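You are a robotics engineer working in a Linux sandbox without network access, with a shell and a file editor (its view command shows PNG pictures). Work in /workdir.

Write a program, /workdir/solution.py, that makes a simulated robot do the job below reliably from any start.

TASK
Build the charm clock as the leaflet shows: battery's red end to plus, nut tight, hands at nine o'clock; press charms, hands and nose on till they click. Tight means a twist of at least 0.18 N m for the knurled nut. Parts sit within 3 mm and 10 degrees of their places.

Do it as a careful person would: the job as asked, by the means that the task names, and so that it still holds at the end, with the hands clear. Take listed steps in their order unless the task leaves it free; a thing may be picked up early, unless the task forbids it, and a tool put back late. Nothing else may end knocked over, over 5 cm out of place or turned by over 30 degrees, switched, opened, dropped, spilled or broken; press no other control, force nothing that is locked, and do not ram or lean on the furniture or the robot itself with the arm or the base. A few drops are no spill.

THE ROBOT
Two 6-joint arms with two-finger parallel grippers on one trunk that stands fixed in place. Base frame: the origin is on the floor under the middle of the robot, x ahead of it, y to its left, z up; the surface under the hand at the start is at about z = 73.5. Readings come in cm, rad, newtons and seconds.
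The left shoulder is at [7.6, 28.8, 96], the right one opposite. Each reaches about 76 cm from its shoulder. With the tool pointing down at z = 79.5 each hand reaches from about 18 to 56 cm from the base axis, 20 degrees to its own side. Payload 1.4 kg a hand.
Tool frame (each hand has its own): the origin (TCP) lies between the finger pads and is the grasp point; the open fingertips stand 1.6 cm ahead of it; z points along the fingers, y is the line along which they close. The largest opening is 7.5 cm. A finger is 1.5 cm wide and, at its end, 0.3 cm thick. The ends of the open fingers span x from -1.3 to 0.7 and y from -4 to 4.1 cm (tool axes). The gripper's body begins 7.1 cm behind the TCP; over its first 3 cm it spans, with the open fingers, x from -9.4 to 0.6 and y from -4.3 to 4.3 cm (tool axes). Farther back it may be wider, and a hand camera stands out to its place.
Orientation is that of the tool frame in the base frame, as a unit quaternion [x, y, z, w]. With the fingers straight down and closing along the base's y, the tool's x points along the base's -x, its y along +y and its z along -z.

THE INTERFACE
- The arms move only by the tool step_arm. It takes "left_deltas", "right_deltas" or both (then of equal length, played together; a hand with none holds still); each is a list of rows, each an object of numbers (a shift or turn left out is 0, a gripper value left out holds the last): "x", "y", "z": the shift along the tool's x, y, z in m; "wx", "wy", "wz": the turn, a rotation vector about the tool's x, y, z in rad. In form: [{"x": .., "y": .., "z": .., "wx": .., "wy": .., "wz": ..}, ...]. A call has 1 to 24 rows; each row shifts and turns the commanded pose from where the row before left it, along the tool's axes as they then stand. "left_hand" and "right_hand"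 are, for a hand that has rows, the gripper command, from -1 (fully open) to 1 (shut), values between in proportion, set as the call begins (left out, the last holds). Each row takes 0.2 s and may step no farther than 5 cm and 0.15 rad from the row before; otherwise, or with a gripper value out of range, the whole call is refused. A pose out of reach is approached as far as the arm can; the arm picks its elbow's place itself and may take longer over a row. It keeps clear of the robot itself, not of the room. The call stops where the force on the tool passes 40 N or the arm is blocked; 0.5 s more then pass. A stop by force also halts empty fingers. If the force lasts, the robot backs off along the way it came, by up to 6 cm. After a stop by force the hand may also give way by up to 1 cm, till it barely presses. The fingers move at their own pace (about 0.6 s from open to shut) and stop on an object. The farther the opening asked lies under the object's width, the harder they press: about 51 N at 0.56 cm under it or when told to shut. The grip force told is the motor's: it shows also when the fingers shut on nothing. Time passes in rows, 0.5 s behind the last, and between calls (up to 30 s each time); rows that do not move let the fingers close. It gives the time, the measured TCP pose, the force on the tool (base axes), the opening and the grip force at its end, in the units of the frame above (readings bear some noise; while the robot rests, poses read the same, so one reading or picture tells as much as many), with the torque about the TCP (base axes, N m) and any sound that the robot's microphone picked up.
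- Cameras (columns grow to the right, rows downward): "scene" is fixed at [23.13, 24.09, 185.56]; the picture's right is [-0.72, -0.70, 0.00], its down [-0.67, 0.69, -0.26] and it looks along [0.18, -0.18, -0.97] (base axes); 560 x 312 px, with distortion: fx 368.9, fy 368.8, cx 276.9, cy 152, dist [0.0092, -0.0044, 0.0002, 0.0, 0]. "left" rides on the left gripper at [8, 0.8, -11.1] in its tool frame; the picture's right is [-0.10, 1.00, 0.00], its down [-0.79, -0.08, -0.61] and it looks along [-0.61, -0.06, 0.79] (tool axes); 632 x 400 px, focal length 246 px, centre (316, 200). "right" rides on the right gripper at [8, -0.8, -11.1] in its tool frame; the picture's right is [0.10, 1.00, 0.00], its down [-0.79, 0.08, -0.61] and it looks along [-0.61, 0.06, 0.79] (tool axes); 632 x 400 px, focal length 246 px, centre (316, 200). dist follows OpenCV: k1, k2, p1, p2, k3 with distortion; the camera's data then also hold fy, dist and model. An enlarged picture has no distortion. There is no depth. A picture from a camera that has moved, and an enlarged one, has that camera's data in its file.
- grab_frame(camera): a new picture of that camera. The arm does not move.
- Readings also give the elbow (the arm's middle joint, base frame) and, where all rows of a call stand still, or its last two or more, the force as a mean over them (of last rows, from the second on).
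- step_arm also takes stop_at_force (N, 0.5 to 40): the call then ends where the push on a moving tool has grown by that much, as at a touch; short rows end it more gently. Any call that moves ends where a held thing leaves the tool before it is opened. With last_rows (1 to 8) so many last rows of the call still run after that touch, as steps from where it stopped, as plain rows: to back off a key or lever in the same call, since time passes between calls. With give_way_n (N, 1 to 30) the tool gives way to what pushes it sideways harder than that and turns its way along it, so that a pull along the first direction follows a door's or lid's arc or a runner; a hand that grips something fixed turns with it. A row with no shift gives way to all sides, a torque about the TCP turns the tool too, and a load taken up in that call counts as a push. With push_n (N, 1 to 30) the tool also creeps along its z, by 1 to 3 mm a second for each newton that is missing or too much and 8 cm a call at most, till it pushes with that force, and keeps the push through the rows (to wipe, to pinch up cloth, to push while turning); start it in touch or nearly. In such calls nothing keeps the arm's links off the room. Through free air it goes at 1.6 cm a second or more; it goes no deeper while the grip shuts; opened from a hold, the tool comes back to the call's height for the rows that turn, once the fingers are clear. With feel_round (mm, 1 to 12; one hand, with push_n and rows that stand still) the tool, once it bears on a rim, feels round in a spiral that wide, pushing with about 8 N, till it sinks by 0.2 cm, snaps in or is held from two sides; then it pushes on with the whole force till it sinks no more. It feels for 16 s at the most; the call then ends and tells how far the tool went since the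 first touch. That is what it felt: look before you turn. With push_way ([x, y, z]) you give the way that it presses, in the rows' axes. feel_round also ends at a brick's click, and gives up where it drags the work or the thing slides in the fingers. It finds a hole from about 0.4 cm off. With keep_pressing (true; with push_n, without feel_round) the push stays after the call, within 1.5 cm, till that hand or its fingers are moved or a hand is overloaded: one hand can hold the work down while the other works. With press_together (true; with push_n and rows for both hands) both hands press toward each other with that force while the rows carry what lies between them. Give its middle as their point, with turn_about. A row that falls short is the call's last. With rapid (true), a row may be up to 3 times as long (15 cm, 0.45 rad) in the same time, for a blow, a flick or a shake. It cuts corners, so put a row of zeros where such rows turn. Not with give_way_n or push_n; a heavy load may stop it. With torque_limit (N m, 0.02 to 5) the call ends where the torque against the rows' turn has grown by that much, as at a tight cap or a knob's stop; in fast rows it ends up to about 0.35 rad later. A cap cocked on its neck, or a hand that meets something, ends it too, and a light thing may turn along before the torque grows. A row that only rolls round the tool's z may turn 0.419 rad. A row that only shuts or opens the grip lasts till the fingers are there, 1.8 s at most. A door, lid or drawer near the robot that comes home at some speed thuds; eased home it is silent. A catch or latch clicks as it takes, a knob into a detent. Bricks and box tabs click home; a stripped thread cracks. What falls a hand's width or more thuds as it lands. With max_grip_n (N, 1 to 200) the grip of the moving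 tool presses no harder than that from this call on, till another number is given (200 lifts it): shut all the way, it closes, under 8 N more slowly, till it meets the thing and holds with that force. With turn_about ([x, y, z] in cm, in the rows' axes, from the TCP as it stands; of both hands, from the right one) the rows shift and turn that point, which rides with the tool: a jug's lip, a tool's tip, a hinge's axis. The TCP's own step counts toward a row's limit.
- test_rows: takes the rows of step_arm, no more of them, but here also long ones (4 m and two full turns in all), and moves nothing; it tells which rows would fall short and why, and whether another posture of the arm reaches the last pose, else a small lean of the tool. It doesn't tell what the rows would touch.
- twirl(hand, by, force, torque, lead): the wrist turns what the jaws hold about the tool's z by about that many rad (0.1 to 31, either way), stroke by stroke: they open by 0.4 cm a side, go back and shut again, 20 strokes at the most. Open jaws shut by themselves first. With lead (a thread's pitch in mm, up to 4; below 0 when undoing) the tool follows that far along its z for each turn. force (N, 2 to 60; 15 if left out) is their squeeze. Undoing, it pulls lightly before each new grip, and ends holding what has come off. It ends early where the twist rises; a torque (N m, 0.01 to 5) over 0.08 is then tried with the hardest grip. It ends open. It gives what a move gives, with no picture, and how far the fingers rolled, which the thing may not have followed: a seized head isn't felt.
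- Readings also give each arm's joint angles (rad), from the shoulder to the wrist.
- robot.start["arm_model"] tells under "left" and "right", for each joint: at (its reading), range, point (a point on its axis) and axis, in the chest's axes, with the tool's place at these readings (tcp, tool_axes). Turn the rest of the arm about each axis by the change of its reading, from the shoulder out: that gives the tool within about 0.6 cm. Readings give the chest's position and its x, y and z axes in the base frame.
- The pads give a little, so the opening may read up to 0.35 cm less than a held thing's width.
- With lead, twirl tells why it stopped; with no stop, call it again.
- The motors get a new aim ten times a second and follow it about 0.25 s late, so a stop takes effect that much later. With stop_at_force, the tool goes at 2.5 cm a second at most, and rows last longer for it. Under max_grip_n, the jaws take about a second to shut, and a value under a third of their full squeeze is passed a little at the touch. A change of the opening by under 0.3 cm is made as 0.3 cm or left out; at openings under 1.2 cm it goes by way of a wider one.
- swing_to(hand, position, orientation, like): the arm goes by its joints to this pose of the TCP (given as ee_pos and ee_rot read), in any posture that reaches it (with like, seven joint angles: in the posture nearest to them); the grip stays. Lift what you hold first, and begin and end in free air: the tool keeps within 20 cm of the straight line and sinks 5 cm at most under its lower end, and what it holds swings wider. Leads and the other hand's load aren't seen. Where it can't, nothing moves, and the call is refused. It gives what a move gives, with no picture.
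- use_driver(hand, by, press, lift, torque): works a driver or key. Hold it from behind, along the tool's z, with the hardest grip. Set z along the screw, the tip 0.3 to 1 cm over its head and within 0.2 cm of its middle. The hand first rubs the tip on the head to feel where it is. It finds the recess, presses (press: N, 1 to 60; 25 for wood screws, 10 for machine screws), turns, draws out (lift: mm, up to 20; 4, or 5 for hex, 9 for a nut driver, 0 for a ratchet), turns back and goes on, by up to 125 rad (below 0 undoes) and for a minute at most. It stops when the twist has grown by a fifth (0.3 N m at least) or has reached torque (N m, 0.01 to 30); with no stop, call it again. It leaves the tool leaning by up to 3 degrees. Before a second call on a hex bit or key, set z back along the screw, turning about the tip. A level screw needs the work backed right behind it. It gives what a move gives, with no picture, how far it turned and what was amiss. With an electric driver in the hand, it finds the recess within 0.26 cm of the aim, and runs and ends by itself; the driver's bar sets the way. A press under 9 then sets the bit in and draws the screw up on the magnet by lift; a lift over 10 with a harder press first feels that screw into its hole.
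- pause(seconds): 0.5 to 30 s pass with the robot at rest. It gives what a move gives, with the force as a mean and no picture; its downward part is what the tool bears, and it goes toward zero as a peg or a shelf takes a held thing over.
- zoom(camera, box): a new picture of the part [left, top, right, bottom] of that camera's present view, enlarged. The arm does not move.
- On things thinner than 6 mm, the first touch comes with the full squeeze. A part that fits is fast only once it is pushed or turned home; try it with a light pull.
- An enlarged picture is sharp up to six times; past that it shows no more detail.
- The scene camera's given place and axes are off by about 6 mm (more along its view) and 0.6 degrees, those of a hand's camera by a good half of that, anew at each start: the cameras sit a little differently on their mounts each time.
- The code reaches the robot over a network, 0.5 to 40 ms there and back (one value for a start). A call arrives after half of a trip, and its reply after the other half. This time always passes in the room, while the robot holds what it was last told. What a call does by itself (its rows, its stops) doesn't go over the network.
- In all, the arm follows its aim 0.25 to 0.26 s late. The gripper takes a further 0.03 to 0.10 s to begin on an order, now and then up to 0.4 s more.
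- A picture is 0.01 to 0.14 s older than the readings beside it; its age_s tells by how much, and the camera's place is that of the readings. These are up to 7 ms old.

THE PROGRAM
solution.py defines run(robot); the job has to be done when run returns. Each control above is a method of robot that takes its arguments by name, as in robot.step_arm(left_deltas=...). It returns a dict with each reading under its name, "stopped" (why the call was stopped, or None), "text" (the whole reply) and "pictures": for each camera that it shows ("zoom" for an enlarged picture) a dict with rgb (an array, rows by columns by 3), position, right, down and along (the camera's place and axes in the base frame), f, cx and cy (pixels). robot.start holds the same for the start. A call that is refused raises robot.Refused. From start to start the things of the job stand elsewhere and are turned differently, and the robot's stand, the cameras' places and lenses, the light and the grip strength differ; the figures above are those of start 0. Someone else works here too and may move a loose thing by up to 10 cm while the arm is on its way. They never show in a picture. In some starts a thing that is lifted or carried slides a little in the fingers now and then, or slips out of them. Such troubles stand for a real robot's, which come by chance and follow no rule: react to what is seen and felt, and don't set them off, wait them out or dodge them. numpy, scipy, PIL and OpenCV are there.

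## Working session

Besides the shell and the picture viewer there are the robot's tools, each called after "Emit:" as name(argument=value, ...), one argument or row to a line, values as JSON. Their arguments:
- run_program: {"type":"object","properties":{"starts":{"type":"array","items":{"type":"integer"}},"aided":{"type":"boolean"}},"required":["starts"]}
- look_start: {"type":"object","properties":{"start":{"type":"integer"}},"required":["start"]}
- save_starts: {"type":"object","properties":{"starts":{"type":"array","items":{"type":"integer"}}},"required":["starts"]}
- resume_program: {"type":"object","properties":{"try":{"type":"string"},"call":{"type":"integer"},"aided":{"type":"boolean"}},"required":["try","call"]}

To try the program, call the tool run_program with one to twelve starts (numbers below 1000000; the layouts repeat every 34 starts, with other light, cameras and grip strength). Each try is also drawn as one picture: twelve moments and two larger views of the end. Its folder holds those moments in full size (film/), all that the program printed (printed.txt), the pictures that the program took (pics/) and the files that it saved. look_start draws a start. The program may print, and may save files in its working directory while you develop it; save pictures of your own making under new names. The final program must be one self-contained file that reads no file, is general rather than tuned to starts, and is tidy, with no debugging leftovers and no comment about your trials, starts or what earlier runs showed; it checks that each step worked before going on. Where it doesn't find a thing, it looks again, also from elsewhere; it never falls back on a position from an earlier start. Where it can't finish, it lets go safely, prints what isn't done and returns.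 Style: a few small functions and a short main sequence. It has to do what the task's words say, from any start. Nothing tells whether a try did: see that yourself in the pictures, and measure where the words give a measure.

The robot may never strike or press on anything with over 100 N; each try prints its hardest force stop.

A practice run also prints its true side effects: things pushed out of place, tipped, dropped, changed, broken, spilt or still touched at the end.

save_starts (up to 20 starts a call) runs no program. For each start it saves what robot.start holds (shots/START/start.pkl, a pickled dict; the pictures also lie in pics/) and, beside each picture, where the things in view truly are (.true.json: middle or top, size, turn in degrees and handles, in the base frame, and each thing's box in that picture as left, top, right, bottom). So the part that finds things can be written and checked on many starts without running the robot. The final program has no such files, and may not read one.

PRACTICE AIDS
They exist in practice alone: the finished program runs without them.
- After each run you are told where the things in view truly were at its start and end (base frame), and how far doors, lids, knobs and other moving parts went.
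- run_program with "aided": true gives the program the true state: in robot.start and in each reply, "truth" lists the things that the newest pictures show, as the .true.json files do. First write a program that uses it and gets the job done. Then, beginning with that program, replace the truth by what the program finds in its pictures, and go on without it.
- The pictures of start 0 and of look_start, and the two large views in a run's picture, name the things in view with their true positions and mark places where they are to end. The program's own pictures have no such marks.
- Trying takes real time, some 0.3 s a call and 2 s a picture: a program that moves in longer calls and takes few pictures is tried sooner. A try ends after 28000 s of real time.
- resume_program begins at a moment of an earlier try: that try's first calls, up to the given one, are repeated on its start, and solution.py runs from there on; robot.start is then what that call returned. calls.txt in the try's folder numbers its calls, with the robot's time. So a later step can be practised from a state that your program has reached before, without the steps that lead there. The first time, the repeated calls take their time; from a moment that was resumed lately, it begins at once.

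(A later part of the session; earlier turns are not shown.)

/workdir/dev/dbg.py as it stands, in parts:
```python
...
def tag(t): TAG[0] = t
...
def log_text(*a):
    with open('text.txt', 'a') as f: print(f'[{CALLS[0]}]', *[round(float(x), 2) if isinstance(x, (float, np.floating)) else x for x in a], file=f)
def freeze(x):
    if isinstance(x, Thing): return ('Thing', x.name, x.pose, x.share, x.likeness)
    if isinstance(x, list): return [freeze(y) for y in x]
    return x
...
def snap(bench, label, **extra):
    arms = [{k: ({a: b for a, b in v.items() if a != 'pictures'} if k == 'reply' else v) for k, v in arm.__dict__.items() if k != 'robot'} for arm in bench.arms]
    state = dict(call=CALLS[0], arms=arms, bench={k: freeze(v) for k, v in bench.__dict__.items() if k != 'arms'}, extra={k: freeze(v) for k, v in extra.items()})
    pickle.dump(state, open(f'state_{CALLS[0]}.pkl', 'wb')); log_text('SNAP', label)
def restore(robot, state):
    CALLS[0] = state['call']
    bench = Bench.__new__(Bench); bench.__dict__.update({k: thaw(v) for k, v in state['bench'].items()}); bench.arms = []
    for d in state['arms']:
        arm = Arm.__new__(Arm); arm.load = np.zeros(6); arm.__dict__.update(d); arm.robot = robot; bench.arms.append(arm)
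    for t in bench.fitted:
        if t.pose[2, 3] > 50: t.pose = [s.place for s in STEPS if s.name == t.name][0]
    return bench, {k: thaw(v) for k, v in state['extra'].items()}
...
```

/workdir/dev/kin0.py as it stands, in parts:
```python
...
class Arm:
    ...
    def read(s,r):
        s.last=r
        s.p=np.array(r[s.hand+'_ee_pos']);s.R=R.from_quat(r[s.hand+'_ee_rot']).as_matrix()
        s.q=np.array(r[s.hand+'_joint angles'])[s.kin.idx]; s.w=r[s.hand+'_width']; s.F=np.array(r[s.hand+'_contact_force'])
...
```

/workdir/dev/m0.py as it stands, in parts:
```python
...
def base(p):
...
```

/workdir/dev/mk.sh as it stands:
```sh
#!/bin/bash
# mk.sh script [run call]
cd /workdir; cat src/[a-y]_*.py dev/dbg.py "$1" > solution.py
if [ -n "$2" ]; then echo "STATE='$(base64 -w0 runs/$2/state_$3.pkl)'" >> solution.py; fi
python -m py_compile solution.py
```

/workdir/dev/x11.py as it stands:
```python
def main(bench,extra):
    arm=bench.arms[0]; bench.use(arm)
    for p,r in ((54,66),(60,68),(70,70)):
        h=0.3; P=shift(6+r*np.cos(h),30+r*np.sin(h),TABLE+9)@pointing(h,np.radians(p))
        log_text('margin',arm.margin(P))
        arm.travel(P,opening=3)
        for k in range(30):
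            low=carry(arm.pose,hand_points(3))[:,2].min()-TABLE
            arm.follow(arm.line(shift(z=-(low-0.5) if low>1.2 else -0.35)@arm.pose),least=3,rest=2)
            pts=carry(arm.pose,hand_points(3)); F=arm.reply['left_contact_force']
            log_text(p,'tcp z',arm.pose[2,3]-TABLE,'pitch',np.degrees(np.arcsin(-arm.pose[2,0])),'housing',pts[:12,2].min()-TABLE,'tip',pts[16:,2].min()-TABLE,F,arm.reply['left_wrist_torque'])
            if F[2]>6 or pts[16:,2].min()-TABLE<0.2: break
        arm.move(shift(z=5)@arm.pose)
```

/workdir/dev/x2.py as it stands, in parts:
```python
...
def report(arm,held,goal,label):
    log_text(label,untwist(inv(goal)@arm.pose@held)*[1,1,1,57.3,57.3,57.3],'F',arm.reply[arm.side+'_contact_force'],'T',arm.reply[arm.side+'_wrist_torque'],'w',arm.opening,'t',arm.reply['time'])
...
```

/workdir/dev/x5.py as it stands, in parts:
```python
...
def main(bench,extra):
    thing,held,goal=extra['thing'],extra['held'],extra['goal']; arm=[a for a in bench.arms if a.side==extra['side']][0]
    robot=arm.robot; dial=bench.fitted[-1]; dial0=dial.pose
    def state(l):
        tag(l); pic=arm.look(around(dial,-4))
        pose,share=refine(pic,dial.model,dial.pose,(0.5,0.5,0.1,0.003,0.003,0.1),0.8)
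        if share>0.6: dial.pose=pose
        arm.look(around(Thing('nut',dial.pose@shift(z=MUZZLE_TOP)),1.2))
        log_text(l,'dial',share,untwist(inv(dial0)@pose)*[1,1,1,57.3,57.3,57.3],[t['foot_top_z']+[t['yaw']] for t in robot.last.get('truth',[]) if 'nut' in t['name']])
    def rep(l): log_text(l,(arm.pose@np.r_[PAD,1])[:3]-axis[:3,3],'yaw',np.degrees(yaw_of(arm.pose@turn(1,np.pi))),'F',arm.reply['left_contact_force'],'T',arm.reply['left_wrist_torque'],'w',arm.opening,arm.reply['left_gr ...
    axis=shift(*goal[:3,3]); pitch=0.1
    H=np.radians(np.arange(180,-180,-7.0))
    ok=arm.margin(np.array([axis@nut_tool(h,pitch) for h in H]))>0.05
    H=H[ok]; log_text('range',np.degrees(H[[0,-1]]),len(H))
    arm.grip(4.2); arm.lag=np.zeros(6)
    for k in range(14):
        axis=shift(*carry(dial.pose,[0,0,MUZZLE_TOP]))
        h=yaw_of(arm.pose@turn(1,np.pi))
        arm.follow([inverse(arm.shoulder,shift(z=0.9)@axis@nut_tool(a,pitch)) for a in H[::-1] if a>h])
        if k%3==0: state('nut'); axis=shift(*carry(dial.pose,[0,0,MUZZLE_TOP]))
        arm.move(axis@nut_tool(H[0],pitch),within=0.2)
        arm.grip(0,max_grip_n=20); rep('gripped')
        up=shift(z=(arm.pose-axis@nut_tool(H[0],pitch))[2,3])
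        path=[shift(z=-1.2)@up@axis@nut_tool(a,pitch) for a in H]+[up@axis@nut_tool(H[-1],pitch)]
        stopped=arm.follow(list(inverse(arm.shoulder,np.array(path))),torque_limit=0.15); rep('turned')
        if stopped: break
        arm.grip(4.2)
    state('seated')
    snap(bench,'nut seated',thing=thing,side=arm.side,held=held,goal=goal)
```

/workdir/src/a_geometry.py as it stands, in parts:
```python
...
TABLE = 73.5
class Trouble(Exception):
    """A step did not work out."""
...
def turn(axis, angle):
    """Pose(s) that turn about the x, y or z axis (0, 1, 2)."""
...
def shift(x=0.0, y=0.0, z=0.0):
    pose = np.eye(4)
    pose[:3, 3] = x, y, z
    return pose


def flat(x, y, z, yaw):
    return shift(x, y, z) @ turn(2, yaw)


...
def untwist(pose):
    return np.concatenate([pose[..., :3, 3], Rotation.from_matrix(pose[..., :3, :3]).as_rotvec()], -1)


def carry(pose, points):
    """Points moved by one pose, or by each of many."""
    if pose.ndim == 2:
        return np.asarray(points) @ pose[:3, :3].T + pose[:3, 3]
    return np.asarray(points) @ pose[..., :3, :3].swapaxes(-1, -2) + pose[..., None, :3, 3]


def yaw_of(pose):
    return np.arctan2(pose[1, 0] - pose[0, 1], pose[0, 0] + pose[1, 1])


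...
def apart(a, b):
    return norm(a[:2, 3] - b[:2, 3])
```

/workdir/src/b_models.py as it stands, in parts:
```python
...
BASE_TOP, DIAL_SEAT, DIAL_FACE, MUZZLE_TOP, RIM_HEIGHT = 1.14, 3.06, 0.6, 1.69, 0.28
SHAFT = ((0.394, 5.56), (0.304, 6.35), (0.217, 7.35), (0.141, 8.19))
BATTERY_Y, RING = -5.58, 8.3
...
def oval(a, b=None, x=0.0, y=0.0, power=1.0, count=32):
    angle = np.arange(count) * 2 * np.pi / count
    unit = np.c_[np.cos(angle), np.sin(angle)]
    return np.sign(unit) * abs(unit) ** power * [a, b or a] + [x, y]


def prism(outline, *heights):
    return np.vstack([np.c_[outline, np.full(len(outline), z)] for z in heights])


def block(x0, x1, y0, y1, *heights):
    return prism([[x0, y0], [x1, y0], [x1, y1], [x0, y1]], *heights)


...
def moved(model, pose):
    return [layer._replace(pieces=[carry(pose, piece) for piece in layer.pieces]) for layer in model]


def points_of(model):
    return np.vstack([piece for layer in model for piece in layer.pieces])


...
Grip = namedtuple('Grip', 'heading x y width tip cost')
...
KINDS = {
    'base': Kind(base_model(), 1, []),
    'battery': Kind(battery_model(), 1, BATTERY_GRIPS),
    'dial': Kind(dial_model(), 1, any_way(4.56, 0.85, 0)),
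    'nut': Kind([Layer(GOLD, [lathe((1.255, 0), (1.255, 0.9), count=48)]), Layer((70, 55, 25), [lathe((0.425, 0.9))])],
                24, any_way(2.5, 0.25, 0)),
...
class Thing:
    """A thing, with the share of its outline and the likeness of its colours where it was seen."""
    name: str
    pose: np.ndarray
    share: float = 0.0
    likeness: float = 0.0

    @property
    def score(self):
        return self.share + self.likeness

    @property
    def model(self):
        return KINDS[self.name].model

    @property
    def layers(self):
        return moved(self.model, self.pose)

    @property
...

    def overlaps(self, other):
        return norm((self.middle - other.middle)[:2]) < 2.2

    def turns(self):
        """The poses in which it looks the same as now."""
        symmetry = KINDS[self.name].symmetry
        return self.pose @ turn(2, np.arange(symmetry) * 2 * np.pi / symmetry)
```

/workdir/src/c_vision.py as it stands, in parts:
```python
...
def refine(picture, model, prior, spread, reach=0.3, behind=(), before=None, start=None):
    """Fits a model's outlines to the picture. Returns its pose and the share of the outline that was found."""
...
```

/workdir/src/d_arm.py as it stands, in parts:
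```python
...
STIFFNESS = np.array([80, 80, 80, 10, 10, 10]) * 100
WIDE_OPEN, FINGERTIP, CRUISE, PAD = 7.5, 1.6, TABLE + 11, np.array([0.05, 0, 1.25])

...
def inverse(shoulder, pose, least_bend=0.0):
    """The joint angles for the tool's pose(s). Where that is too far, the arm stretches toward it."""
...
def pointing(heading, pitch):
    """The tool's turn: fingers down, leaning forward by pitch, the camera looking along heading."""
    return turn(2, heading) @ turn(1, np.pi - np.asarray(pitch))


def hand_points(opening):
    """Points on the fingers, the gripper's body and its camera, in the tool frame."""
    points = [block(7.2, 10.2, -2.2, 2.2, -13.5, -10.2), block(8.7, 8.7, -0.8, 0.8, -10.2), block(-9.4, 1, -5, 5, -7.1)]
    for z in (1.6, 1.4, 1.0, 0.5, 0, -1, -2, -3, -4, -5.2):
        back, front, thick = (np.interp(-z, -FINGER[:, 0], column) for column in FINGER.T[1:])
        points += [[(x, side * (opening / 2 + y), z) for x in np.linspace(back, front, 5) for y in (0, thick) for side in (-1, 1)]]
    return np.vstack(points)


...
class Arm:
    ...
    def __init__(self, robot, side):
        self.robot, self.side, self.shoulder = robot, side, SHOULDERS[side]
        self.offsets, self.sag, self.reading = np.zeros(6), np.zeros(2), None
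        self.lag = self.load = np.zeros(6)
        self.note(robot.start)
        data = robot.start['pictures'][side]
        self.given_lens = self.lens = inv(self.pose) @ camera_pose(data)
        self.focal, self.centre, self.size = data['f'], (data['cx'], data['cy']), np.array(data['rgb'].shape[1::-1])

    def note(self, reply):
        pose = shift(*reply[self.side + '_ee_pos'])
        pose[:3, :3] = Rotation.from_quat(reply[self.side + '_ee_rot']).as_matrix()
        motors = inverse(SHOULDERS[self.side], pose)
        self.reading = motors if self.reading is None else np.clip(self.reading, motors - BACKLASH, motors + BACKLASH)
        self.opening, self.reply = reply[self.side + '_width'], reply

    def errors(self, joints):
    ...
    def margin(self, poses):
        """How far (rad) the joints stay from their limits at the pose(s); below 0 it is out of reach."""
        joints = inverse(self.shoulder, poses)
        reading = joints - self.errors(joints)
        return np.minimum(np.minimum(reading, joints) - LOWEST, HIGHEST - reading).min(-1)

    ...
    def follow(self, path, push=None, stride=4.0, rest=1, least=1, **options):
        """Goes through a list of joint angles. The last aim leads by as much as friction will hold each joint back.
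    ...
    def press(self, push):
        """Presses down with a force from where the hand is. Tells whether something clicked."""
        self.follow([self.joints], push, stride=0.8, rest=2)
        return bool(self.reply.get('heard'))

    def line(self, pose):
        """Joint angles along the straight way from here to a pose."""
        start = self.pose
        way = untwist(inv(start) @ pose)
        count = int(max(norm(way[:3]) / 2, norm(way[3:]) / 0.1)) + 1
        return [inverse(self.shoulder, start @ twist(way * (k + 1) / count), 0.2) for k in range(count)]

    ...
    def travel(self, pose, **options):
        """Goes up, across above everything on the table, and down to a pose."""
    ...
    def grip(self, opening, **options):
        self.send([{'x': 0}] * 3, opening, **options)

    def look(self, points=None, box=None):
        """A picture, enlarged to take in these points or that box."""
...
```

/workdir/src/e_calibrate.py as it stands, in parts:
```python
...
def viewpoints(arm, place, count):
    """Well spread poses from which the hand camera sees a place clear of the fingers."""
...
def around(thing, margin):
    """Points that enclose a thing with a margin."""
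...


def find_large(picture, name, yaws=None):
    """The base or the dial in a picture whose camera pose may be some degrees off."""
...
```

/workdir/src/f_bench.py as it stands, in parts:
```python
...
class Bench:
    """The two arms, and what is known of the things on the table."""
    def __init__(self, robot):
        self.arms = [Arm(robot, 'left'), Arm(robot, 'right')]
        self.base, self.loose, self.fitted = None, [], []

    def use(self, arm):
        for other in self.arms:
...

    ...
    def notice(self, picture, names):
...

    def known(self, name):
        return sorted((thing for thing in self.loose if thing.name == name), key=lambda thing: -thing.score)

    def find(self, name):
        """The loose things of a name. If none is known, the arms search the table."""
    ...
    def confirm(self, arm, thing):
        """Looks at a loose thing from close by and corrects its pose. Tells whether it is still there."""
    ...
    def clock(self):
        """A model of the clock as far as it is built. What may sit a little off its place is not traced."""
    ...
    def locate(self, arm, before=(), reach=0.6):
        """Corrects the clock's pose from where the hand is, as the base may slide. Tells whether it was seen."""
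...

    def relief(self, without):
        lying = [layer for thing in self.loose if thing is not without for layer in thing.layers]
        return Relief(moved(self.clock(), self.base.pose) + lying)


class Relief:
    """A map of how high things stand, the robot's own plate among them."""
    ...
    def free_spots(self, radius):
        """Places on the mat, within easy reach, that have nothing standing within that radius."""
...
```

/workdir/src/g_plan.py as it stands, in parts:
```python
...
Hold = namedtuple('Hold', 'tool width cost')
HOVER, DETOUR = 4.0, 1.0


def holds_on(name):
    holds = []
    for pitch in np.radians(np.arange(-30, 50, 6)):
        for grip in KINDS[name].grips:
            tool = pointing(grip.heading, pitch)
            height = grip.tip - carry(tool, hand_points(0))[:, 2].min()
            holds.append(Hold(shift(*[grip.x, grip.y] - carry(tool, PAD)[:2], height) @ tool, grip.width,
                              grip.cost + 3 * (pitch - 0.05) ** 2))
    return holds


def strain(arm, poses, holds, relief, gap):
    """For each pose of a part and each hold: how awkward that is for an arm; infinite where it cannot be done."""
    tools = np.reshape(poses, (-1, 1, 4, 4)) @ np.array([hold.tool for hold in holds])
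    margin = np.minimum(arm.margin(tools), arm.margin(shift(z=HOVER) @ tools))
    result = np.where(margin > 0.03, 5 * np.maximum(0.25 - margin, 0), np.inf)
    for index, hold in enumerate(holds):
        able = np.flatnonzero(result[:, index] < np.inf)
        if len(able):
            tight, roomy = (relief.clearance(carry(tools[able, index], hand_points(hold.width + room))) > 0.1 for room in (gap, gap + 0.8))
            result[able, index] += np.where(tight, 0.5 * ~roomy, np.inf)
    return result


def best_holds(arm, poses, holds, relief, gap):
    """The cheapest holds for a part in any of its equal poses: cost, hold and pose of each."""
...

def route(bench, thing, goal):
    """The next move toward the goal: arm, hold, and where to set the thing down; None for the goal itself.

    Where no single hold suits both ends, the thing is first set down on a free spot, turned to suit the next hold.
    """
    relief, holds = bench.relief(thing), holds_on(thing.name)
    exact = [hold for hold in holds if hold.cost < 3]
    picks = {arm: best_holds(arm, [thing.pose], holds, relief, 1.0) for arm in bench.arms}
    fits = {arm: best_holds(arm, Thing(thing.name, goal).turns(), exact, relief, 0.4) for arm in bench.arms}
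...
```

```bash
cd /workdir; python - <<'E'
s=open('src/d_arm.py').read()
s=s.replace("points = [block(7.2, 10.2, -2.2, 2.2, -13.5, -10.2), block(8.7, 8.7, -0.8, 0.8, -10.2), block(-9.4, 1, -5, 5, -7.1)]",
 "points = [block(7.2, 10.2, -2.2, 2.2, -12.4), block(7.2, 8.7, -2.2, 2.2, -10.2), block(-9.4, 1, -5, 5, -7.1)]")
s=s.replace("        self.lag = self.load = np.zeros(6)\n        self.note(robot.start)","        self.lag = self.load = np.zeros(6)\n        self.clicked = False\n        self.note(robot.start)")
s=s.replace("""        self.opening, self.reply = reply[self.side + '_width'], reply
""","""        self.opening, self.torque, self.reply = reply[self.side + '_width'], reply[self.side + '_wrist_torque'][2], reply
        self.clicked |= any(sound in str(reply.get('heard')) for sound in ('snap', 'click'))
""")
s=s.replace('''        """Presses down with a force from where the hand is. Tells whether something clicked."""
        self.follow([self.joints], push, stride=0.8, rest=2)
        return bool(self.reply.get('heard'))
''','''        """Presses down with a force from where the hand is."""
        self.follow([self.joints], push, stride=0.8, rest=2)
''')
open('src/d_arm.py','w').write(s)

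s=open('src/g_plan.py').read()
s=s.replace("for pitch in np.radians(np.arange(-30, 50, 6)):","for pitch in np.radians([*range(-30, 50, 6), 51, 54]):")
a=s.index('def route')
s=s[:a]+'''def route(bench, thing, goal, direct=True):
    """The cheapest next move toward the goal.

    Where no single hold suits both ends, the thing is first set down on a free spot, turned to suit the next hold.
    """
    relief, room, holds = bench.relief(thing), bench.relief(thing, FINISHED), holds_on(thing.name)
    exact = [hold for hold in holds if hold.cost < 3]
    picks = {arm: best_holds(arm, [thing.pose], holds, relief, 1.0) for arm in bench.arms}
    fits = {arm: best_holds(arm, Thing(thing.name, goal).turns(), exact, relief, 0.4) for arm in bench.arms}
    moves = [Move(cost + other, thing, arm, hold, pose, True) for arm in bench.arms for cost, hold, _ in picks[arm]
             for other, same, pose in fits[arm] if direct and same is hold]
    stops = [flat(*spot, yaw) for spot in room.free_spots(thing.radius + 1.5) for yaw in np.radians(np.arange(0, 360, 15))]
    if stops and min((move.cost for move in moves), default=np.inf) > DETOUR:
        onward = np.full(len(stops), np.inf)
        for arm in bench.arms:
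            if fits[arm]:
                costs, chosen, _ = zip(*fits[arm][:20])
                onward = np.minimum(onward, (strain(arm, stops, chosen, room, 1.0) + costs + [hold.cost for hold in chosen]).min(1))
        for arm in bench.arms:
            if picks[arm]:
                costs, chosen, _ = zip(*picks[arm][:30])
                total = 0.5 * (strain(arm, stops, chosen, relief, 1.0) + costs) + onward[:, None] + DETOUR
                total += 0.005 * np.array([[apart(stop, thing.pose)] for stop in stops])
                stop, index = np.unravel_index(total.argmin(), total.shape)
                moves.append(Move(total.min(), thing, arm, chosen[index], stops[stop], False))
    return min(moves, key=lambda move: move.cost, default=Move(np.inf, thing, *[None] * 4))


def hemmed_in(bench, thing):
    """Whether the finished clock would keep both hands from a thing."""
    relief, holds = bench.relief(thing, FINISHED), holds_on(thing.name)
    return not any(best_holds(arm, [thing.pose], holds, relief, 1.8) for arm in bench.arms)


'''
s=s.replace("HOVER, DETOUR = 4.0, 1.0","# A move: with which arm and hold to take a thing, where to bring it, and whether that is its place on the clock.\nMove = namedtuple('Move', 'cost thing arm hold stop final')\nHOVER, DETOUR = 4.0, 1.0")
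open('src/g_plan.py','w').write(s)

s=open('src/b_models.py').read()
s=s.replace('''    def overlaps(self, other):''','''    @property
    def radius(self):
        return norm(points_of(self.model)[:, :2], axis=1).max()

    def overlaps(self, other):''')
s+='''
# ---------------------------------------------------------------- the leaflet

# A step: the part, its place on the base, how far above that it may first touch and where it rests unpressed,
# and whether it has to click.
Step = namedtuple('Step', 'name place entry rest clicks')


def charm(name, hour):
    angle = hour * np.pi / 6
    return Step(name, shift(RING * np.sin(angle), RING * np.cos(angle), DIAL_SEAT + DIAL_FACE), RIM_HEIGHT, 0, True)


def on_shaft(name, height, rest, clicks, yaw=0.0):
    return Step(name, flat(0, 0, height, yaw), SHAFT[-1][1] - height, rest, clicks)


STEPS = [Step('battery', shift(0, BATTERY_Y, BASE_TOP), 0.9, 0.45, True),
         on_shaft('dial', DIAL_SEAT, 0, False), on_shaft('nut', DIAL_SEAT + MUZZLE_TOP, 0.45, False),
         charm('green bear', 9), charm('blue bear', 6), charm('yellow bear', 3), charm('red bear', 12),
         *[charm('heart', hour) for hour in (11, 1, 5, 7)], *[charm('star', hour) for hour in (10, 2, 4, 8)],
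         on_shaft('hour hand', 5.7, 0, True, np.pi / 2), on_shaft('minute hand', 6.5, 0, True),
         on_shaft('nose', 7.35, 0, True)]
FINISHED = [layer for step in STEPS for layer in Thing(step.name, step.place).layers]


'''
open('src/b_models.py','w').write(s)

s=open('src/f_bench.py').read()
s=s.replace('''    def relief(self, without):
        lying = [layer for thing in self.loose if thing is not without for layer in thing.layers]
        return Relief(moved(self.clock(), self.base.pose) + lying)
''','''    def find_clock(self, arm):
        """Looks for the clock from high above, wherever it may have got to."""
        mounted = any(thing.name == 'dial' for thing in self.fitted)
        self.use(arm)
        for pose in list(viewpoints(arm, self.base.pose[:3, 3], 4)):
            arm.travel(pose, opening=WIDE_OPEN)
            if self.locate(arm, reach=1.2):
                return
            seen = find_large(arm.look(), 'dial' if mounted else 'base')
            if seen:
                self.base.pose = flat(*seen.pose[:2, 3], TABLE, yaw_of(seen.pose))
                if self.locate(arm, reach=1.5):
                    return
        raise Trouble('the clock is not to be seen')

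    def relief(self, without, additions=()):
        lying = [layer for thing in self.loose if thing is not without for layer in thing.layers]
        return Relief(moved([*self.clock(), *additions], self.base.pose) + lying)
''')
s=s.replace('''    def known(self, name):''','''    def look_around(self, arm, place, name):
        """Looks for a thing that is not where it was: at once from here, then from above that place."""
        self.notice(arm.look(), [name])
        for pose in list(viewpoints(arm, np.r_[place[:2], TABLE], 2)):
            arm.travel(pose, opening=WIDE_OPEN)
            tag('around')  # DBG
            if name == 'dial':
                self.loose += filter(None, [None if self.known(name) else find_large(arm.look(), name)])
            else:
                self.notice(arm.look(place + prism(oval(13), 0)), [name])

    def known(self, name):''')
open('src/f_bench.py','w').write(s)
E
cat > src/h_handle.py <<'E'
# ---------------------------------------------------------------- picking up and putting down

class Load:
    """A thing between an arm's fingers, with its pose in the tool frame."""

    def __init__(self, arm, thing, grasp):
        self.arm, self.thing, self.grasp = arm, thing, grasp

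    @property
    def pose(self):
        return self.arm.pose @ self.grasp

    @property
    def layers(self):
        return moved(self.thing.model, self.pose)

    @property
    def gone(self):
        return self.arm.opening < 0.6

    def tool_at(self, pose, above=0.0):
        return shift(z=above) @ pose @ inv(self.grasp)

    def height(self, pose):
        return self.pose[2, 3] - pose[2, 3]

    def check(self, behind=()):
        """Looks at how the thing sits in the fingers, where it may have turned or slid."""
        if self.gone:
            raise Trouble(f'the {self.thing.name} slipped out')
        tag('held')  # DBG
        prior, model = self.pose, self.thing.model
        picture = self.arm.look(around(Thing(self.thing.name, prior), 0.7))
        fits = [refine(picture, model, prior, (0.3, 0.3, 0.15, 0.015, 0.015, 0.15), 0.4, behind)]
        if fits[0][1] < 0.55:
            fits += [refine(picture, model, prior @ turn(2, yaw), (0.4, 0.4, 0.25, 0.06, 0.06, 0.2), 0.6, behind) for yaw in (-0.3, 0, 0.3)]
        pose, share = max(fits, key=lambda fit: fit[1] + 0.1 * (fit is fits[0]))
        log_text('held', self.thing.name, [round(fit[1], 2) for fit in fits], untwist(inv(prior) @ pose) * [1, 1, 1, 57.3, 57.3, 57.3], self.arm.opening)  # DBG
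        if share > 0.25:
            self.grasp = inv(self.arm.pose) @ pose
        return share > 0.25

    def let_go(self, gap):
        self.arm.grip(min(self.arm.opening + gap, WIDE_OPEN))
        self.arm.move(shift(z=HOVER) @ self.arm.pose)

    def put_down(self, stop):
        self.arm.travel(self.tool_at(stop, 1.2))
        self.check()
        self.arm.follow(self.arm.line(self.tool_at(stop, -0.15)), least=4)
        self.thing.pose = flat(*self.pose[:2, 3], TABLE, yaw_of(self.pose))
        log_text('put', self.pose[:3, 3] - stop[:3, 3], self.arm.reply[self.arm.side + '_contact_force'])  # DBG
        self.let_go(1.3)


def pick_up(bench, move):
    """Takes a thing off the table. Returns None if it has to be looked at again first."""
    thing, arm, hold = move.thing, move.arm, move.hold
    bench.use(arm)
    arm.travel(shift(z=HOVER) @ thing.pose @ hold.tool, opening=min(hold.width + 2, WIDE_OPEN))
    before = thing.pose
    if not bench.confirm(arm, thing):
        bench.loose.remove(thing)
        bench.look_around(arm, before[:3, 3], thing.name)
        return None
    if norm(untwist(inv(before) @ thing.pose) * [1, 1, 1, 0, 0, 5]) > 1.5:
        return None
    arm.move(shift(z=1.0) @ thing.pose @ hold.tool, opening=min(hold.width + 1.3, WIDE_OPEN))
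    arm.move(thing.pose @ hold.tool, within=0.15)
    grasp = inv(arm.pose) @ thing.pose
    load = Load(arm, thing, shift(y=inv(hold.tool)[1, 3] - grasp[1, 3]) @ grasp)
    arm.grip(0)
    log_text('gripped', arm.opening, hold.width, (inv(thing.pose @ hold.tool) @ arm.pose)[:3, 3])  # DBG
    if load.gone:
        load.let_go(hold.width + 1)
        return None
    bench.load = load
    arm.move(shift(z=HOVER) @ arm.pose)
    load.check()
    return load


def next_move(bench, things, goal, direct=True):
    move = min((route(bench, thing, goal, direct) for thing in things), key=lambda move: move.cost - move.thing.score)
    if move.cost == np.inf:
        raise Trouble(f'the {move.thing.name} is out of reach')
    log_text('route', move.thing.name, move.thing.pose[:2, 3], move.cost, move.arm.side, 'final' if move.final else move.stop[:2, 3], 'pitch', np.degrees(np.arcsin(-move.hold.tool[2, 0])), 'width', move.hold.width)  # DBG
    return move


def fetch(bench, step):
    """Takes up a step's part in a hold that suits its place. Returns the load and that place, turned to suit."""
    for _ in range(10):
        move = next_move(bench, bench.find(step.name), bench.base.pose @ step.place)
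        load = pick_up(bench, move)
        if load and move.final:
            return load, inv(bench.base.pose) @ move.stop
        if load:
            load.put_down(move.stop)
            bench.load = None
    raise Trouble(f'the {step.name} could not be taken up')


def bring_near(bench, step):
    """Moves the step's parts that would be out of reach behind the finished clock."""
    for _ in range(6):
        things = [thing for thing in bench.known(step.name) if hemmed_in(bench, thing)]
        if not things:
            return
        move = next_move(bench, things, bench.base.pose @ step.place, direct=False)
        load = pick_up(bench, move)
        if load:
            load.put_down(move.stop)
            bench.load = None


def recover(bench):
    """After a mishap: sets down what is still held, or looks for what has slipped, and finds the clock anew."""
    load, bench.load = bench.load, None
    for arm in bench.arms:
        if arm.pose[2, 3] < CRUISE:
            arm.press(0)
            arm.follow(arm.line(shift(z=CRUISE + 2 - arm.pose[2, 3]) @ arm.pose), least=3)
    if load and load.gone:
        bench.loose.remove(load.thing)
        bench.look_around(load.arm, load.pose[:3, 3], load.thing.name)
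    elif load:
        relief = bench.relief(load.thing, FINISHED)
        stops = [flat(*spot, yaw_of(load.pose) + yaw) for spot in relief.free_spots(load.thing.radius + 1.5) for yaw in (0, -0.8, 0.8)]
        choices = best_holds(load.arm, stops, [Hold(inv(load.grasp), load.arm.opening, 0)], relief, 1.0)
        load.put_down(choices[0][2] if choices else load.thing.pose)
    bench.find_clock(bench.arms[0])


E
cat > src/i_fit.py <<'E'
# ---------------------------------------------------------------- fitting the parts

PRESSES, NUT_PUSH, TIGHT = (8, 16, 22), 7, 0.36


def lower(load, goal, step):
    """Lowers a load in short moves, each aimed anew, until it is down or blocked."""
    arm = load.arm
    arm.move(load.tool_at(goal, step.entry + 0.4), least=4)
    report('near', load, goal)  # DBG
    for _ in range(16):
        height = load.height(goal)
        arm.follow(arm.line(load.tool_at(goal, max(height - 0.7, step.rest - 0.35))), 0, least=5)
        report('down', load, goal)  # DBG
        if load.gone or load.height(goal) < step.rest + 0.1 or load.height(goal) > height - 0.2:
            return


def seat(bench, load, place, step):
    """Brings a load down on its place and presses it home; lifts it and aims anew where it does not go in."""
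    arm = load.arm
    arm.travel(load.tool_at(bench.base.pose @ place, step.entry + 1.5))
    for _ in range(8):
        if not bench.locate(arm, load.layers) and step.name != 'dial':
            raise Trouble('the clock has moved')
        load.check(moved(bench.clock(), bench.base.pose))
        goal, arm.clicked = bench.base.pose @ place, False
        lower(load, goal, step)
        arm.press(3)
        report('touch', load, goal)  # DBG
        tag('in'); arm.look(around(Thing(step.name, load.pose), 0.7))  # DBG
        height = load.height(goal)
        if height < step.rest + 0.5:
            for push in PRESSES if step.clicks else ():
                if not arm.clicked:
                    arm.press(push)
                    report(f'press {push}', load, goal)  # DBG
            if arm.clicked or not step.clicks:
                return arm.press(0)
        arm.press(0)
        arm.move(load.tool_at(goal, max(step.entry, height) + 1.3), least=3)
    raise Trouble(f'the {step.name} does not go on')


def nut_strokes(bench):
    """The arm with the longest stroke round the shaft, and its tool's poses relative to the nut's seat."""
    axis, choices = bench.base.pose @ shift(z=DIAL_SEAT + MUZZLE_TOP), []
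    for arm in bench.arms:
        outward = np.arctan2(*(axis - arm.shoulder)[1::-1, 3])
        for pitch in (0.1, 0.2):
            tools = np.array([tool_on(Grip(heading, 0, 0, 0, 0.3, 0), pitch) for heading in outward + np.arange(2, -2, -0.06)])
            able = arm.margin(shift(*axis[:3, 3]) @ tools) > 0.06
            runs, _ = ndimage.label(able)
            choices.append((arm, tools[able & (runs == np.bincount(runs[able], minlength=1).argmax())]))
    return max(choices, key=lambda choice: len(choice[1]) + 10 * (choice[0].pose[1, 3] < 35))


def screw(arm, tools):
    """Turns the gripped nut through these poses, leaning on it so that the clock stays put. Tells whether it is tight."""
    slow, done = False, 0
    while done < len(tools) - 1 and arm.opening > 2:
        part = tools[done + 1:done + (2 if slow else 22)]
        stopped = arm.follow(list(inverse(arm.shoulder, part)), NUT_PUSH, rest=2 * slow, least=1 + 2 * slow,
                             **({} if slow else {'torque_limit': 0.12}))
        log_text('screw', slow, arm.torque, (arm.pose @ np.r_[PAD, 1] - tools[0] @ np.r_[PAD, 1])[:3], np.degrees(yaw_of(arm.pose @ turn(1, np.pi))), arm.opening, arm.reply[arm.side + '_contact_force'][2], stopped and stopped[:60])  # DBG
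        if slow and arm.torque > TIGHT:
            return True
        slow = bool(stopped) or arm.torque > 0.13
        done = max(done + 1, norm(tools[:, :3, :3] - arm.pose[:3, :3], axis=(1, 2)).argmin())
    return False


def tighten(bench):
    """Screws the nut down stroke by stroke until the twist shows that it is tight."""
    arm, tools = nut_strokes(bench)
    bench.use(arm)
    for stroke in range(24):
        axis = shift(*carry(bench.base.pose, [0, 0, DIAL_SEAT + MUZZLE_TOP]))
        if stroke:
            back = norm(tools[:, :3, :3] - arm.pose[:3, :3], axis=(1, 2)).argmin()
            arm.follow(list(inverse(arm.shoulder, shift(z=1.2) @ axis @ tools[back::-1][::-2][::-1])))
        else:
            arm.travel(shift(z=1.2) @ axis @ tools[0], opening=4.2)
        if not bench.locate(arm, reach=1.2):
            raise Trouble('the clock has moved')
        axis = shift(*carry(bench.base.pose, [0, 0, DIAL_SEAT + MUZZLE_TOP]))
        arm.move(axis @ tools[0], least=3)
        arm.grip(0)
        tight = False
        if abs(arm.opening - 2.45) < 0.25:
            level = shift(z=(arm.pose - axis @ tools[0])[2, 3])
            log_text('nut grip', arm.opening, (arm.pose - axis @ tools[0])[:3, 3])  # DBG
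            arm.press(NUT_PUSH)
            tight = screw(arm, level @ axis @ tools)
            arm.press(0)
        arm.grip(4.2)
        if tight:
            return arm.move(shift(z=HOVER) @ arm.pose)
    raise Trouble('the nut does not get tight')


def fit(bench, step):
    """Does one step of the leaflet."""
    load, place = fetch(bench, step)
    seat(bench, load, place, step)
    bench.load = None
    bench.loose.remove(load.thing)
    bench.fitted.append(Thing(step.name, place))
    load.let_go(0.8)
    bench.locate(load.arm, reach=1.2)
    tag('after'); load.arm.look(around(Thing(step.name, bench.base.pose @ place), 1))  # DBG
    log_text('truth', [(t['centre'], t['foot_top_z'], t['yaw'], t['tilt']) for t in load.arm.robot.last.get('truth', []) if step.name in t['name'] and norm(t['centre'][:2] - (bench.base.pose @ place)[:2, 3]) < 4], (bench.base.pose @ place)[:3, 3], np.degrees(yaw_of(bench.base.pose @ place)))  # DBG


def persist(bench, action, *arguments):
    """Does something, and after a mishap sorts things out and tries again."""
    for attempt in range(4):
        try:
            return action(bench, *arguments)
        except Trouble as trouble:
            log_text('TROUBLE', trouble)  # DBG
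            if attempt == 3:
                raise
            recover(bench)


E
python - <<'E'
s=open('/workdir/src/g_plan.py').read()
a=s.index('def holds_on'); b=s.index('def strain')
s=s[:a]+'''def tool_on(grip, pitch):
    """The tool's pose in a part's frame for a grip."""
    tool = pointing(grip.heading, pitch)
    height = grip.tip - carry(tool, hand_points(0))[:, 2].min()
    return shift(*[grip.x, grip.y] - carry(tool, PAD)[:2], height) @ tool


def holds_on(name):
    return [Hold(tool_on(grip, pitch), grip.width, grip.cost + 3 * (pitch - 0.05) ** 2)
            for pitch in np.radians([*range(-30, 50, 6), 51, 54]) for grip in KINDS[name].grips]


'''+s[b:]
open('/workdir/src/g_plan.py','w').write(s)
s=open('/workdir/src/d_arm.py').read()
s=s.replace("np.array([0.05, 0, 1.25])","np.array([-0.05, 0, 1.25])")
open('/workdir/src/d_arm.py','w').write(s)
s=open('/workdir/src/f_bench.py').read()
s=s.replace("self.base, self.loose, self.fitted = None, [], []","self.base, self.load, self.loose, self.fitted = None, None, [], []")
open('/workdir/src/f_bench.py','w').write(s)
s=open('/workdir/dev/dbg.py').read()
s=s.replace("arm.load = np.zeros(6); arm.__dict__","arm.load = np.zeros(6); arm.clicked = False; arm.torque = 0; arm.__dict__").replace("bench = Bench.__new__(Bench);","bench = Bench.__new__(Bench); bench.load = None;")
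s=s.replace("def freeze(x):","""def report(label, load, goal):
    arm = load.arm; log_text('  ', label, (untwist(inv(goal) @ load.pose) * [10, 10, 10, 57.3, 57.3, 57.3]).round(1), 'F', arm.reply[arm.side + '_contact_force'], arm.reply.get('heard') or '')
def freeze(x):""")
open('/workdir/dev/dbg.py','w').write(s)
E
cat > dev/x12.py <<'E'
def main(bench,extra):
    bench.locate(bench.arms[0])
    persist(bench,tighten); snap(bench,'tight')
    for step in STEPS[-3:]+[STEPS[7],STEPS[11]]:
        persist(bench,fit,step); snap(bench,step.name)
E
dev/mk.sh dev/x12.py 021_start2 197
```

```text
(no output)
```

Emit:
resume_program(
  try="021_start2",
  call=197,
  aided=true,
)

```text
start 2: the program ran to its end; ended at 1090 s after 426 calls; force stops 0; side effects: none; picture: runs/027_start2/film.png
truly, at the start (base frame, cm): bear face dial middle [37.5, 33.0, 74.3], turned 82.0 degrees; clock battery middle [60.6, 19.0, 74.2], turned -11.0 degrees; knurled nut middle [64.6, -6.8, 73.9], turned -180.0 degrees; red bear charm middle [41.1, -27.7, 74.0], turned 65.0 degrees; pink heart charm middle [30.1, -0.5, 74.0], turned -112.0 degrees; gold star charm middle [45.1, -21.8, 74.0], turned 161.0 degrees; yellow bear charm middle [35.8, -40.2, 74.0], turned 141.0 degrees; gold star charm middle [42.0, -38.7, 74.0], turned 84.0 degrees; pink heart charm middle [55.1, -26.3, 74.0], turned -85.0 degrees; blue bear charm middle [33.2, -11.7, 74.0], turned 18.0 degrees; pink heart charm middle [38.9, -20.2, 74.0], turned -99.0 degrees; gold star charm middle [28.9, -25.9, 74.0], turned 68.0 degrees; green bear charm middle [52.7, -12.2, 74.0], turned -88.0 degrees; gold star charm middle [51.8, -36.5, 74.0], turned -98.0 degrees; pink heart charm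 middle [38.5, -9.2, 74.0], turned -123.0 degrees; hour hand middle [52.4, -21.5, 73.9], turned 176.0 degrees
truly, at the end (base frame, cm): bear face dial middle [46.1, 5.1, 77.4], turned -91.0 degrees; knurled nut middle [46.1, 5.1, 78.7], turned 67.0 degrees; red bear charm middle [41.1, -27.7, 74.0], turned 65.0 degrees; pink heart charm middle [53.3, 9.2, 77.8], turned -92.0 degrees; gold star charm middle [45.1, -21.8, 74.0], turned 161.0 degrees; yellow bear charm middle [35.8, -40.2, 74.0], turned 141.0 degrees; gold star charm middle [42.0, -38.7, 74.0], turned 84.0 degrees; pink heart charm middle [55.1, -26.3, 74.0], turned -85.0 degrees; blue bear charm middle [33.2, -11.7, 74.0], turned 18.0 degrees; pink heart charm middle [38.9, -20.2, 74.0], turned -99.0 degrees; gold star charm middle [50.4, 12.4, 77.8], turned -18.0 degrees; green bear charm middle [52.7, -12.2, 74.0], turned -88.0 degrees; gold star charm middle [51.8, -36.5, 74.0], turned -98.0 degrees; hour hand middle [46.1, 6.8, 79.8], turned -91.0 degrees; minute hand middle [48.8, 5.1, 80.8], turned -91.0 degrees; nose cap middle [46.1, 5.1, 81.9], turned 178.0 degrees
```

```bash
cd /workdir; cut -c1-170 runs/027_start2/text.txt | sed -e 's/  */ /g' > /tmp/t.txt; wc -l /tmp/t.txt; grep -n SNAP /tmp/t.txt; sed '/SNAP/q' /tmp/t.txt | (head -14; echo ...; tail -32)
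```

```text
232 /tmp/t.txt
78:[346] SNAP tight
104:[401] SNAP hour hand
134:[451] SNAP minute hand
153:[493] SNAP nose
167:[518] SNAP heart
232:[623] SNAP star
[198] clock 0.86 [-0. -0. -0. -0.01 0.01 -0.02] z 0.07
[201] clock 0.86 [ 0.04 -0.04 -0.18 -0.23 0.08 -0.06] z -0.11
[203] nut grip 2.45 [0.16 0.47 0.23]
[205] screw False 0.05 [ 0.44 0.07 -0.19] 5.95 2.45 6.1 None
[206] screw False 0.08 [ 0.22 -0.38 -0.08] -66.9 2.41 6.4 None
[207] >> stopped in row 21 (left hand): the torque grew by the amount asked; the commanded pose is now the measured one
[207] screw False 0.0 [-0.23 -0.2 -0.05] -135.96 2.38 1.2 stopped in row 21 (left hand): the torque grew by the amount
[208] screw True 0.05 [-0.38 -0.21 -0.18] -138.47 2.38 6.9 None
[209] screw False 0.03 [-0.5 -0.2 -0.18] -145.54 2.38 6.4 None
[215] clock 0.86 [-0.02 0.03 0.09 0.1 -0.03 -0.13] z -0.02
[217] nut grip 2.41 [-0.11 -0.3 -0.03]
[219] screw False 0.06 [-0.41 -0.14 -0.15] 5.75 2.38 6.5 None
[220] screw False 0.05 [-0.24 0.07 -0.09] -66.54 2.38 6.9 None
[221] screw False 0.03 [-0.04 0.07 -0.11] -138.45 2.38 6.9 None
...
```

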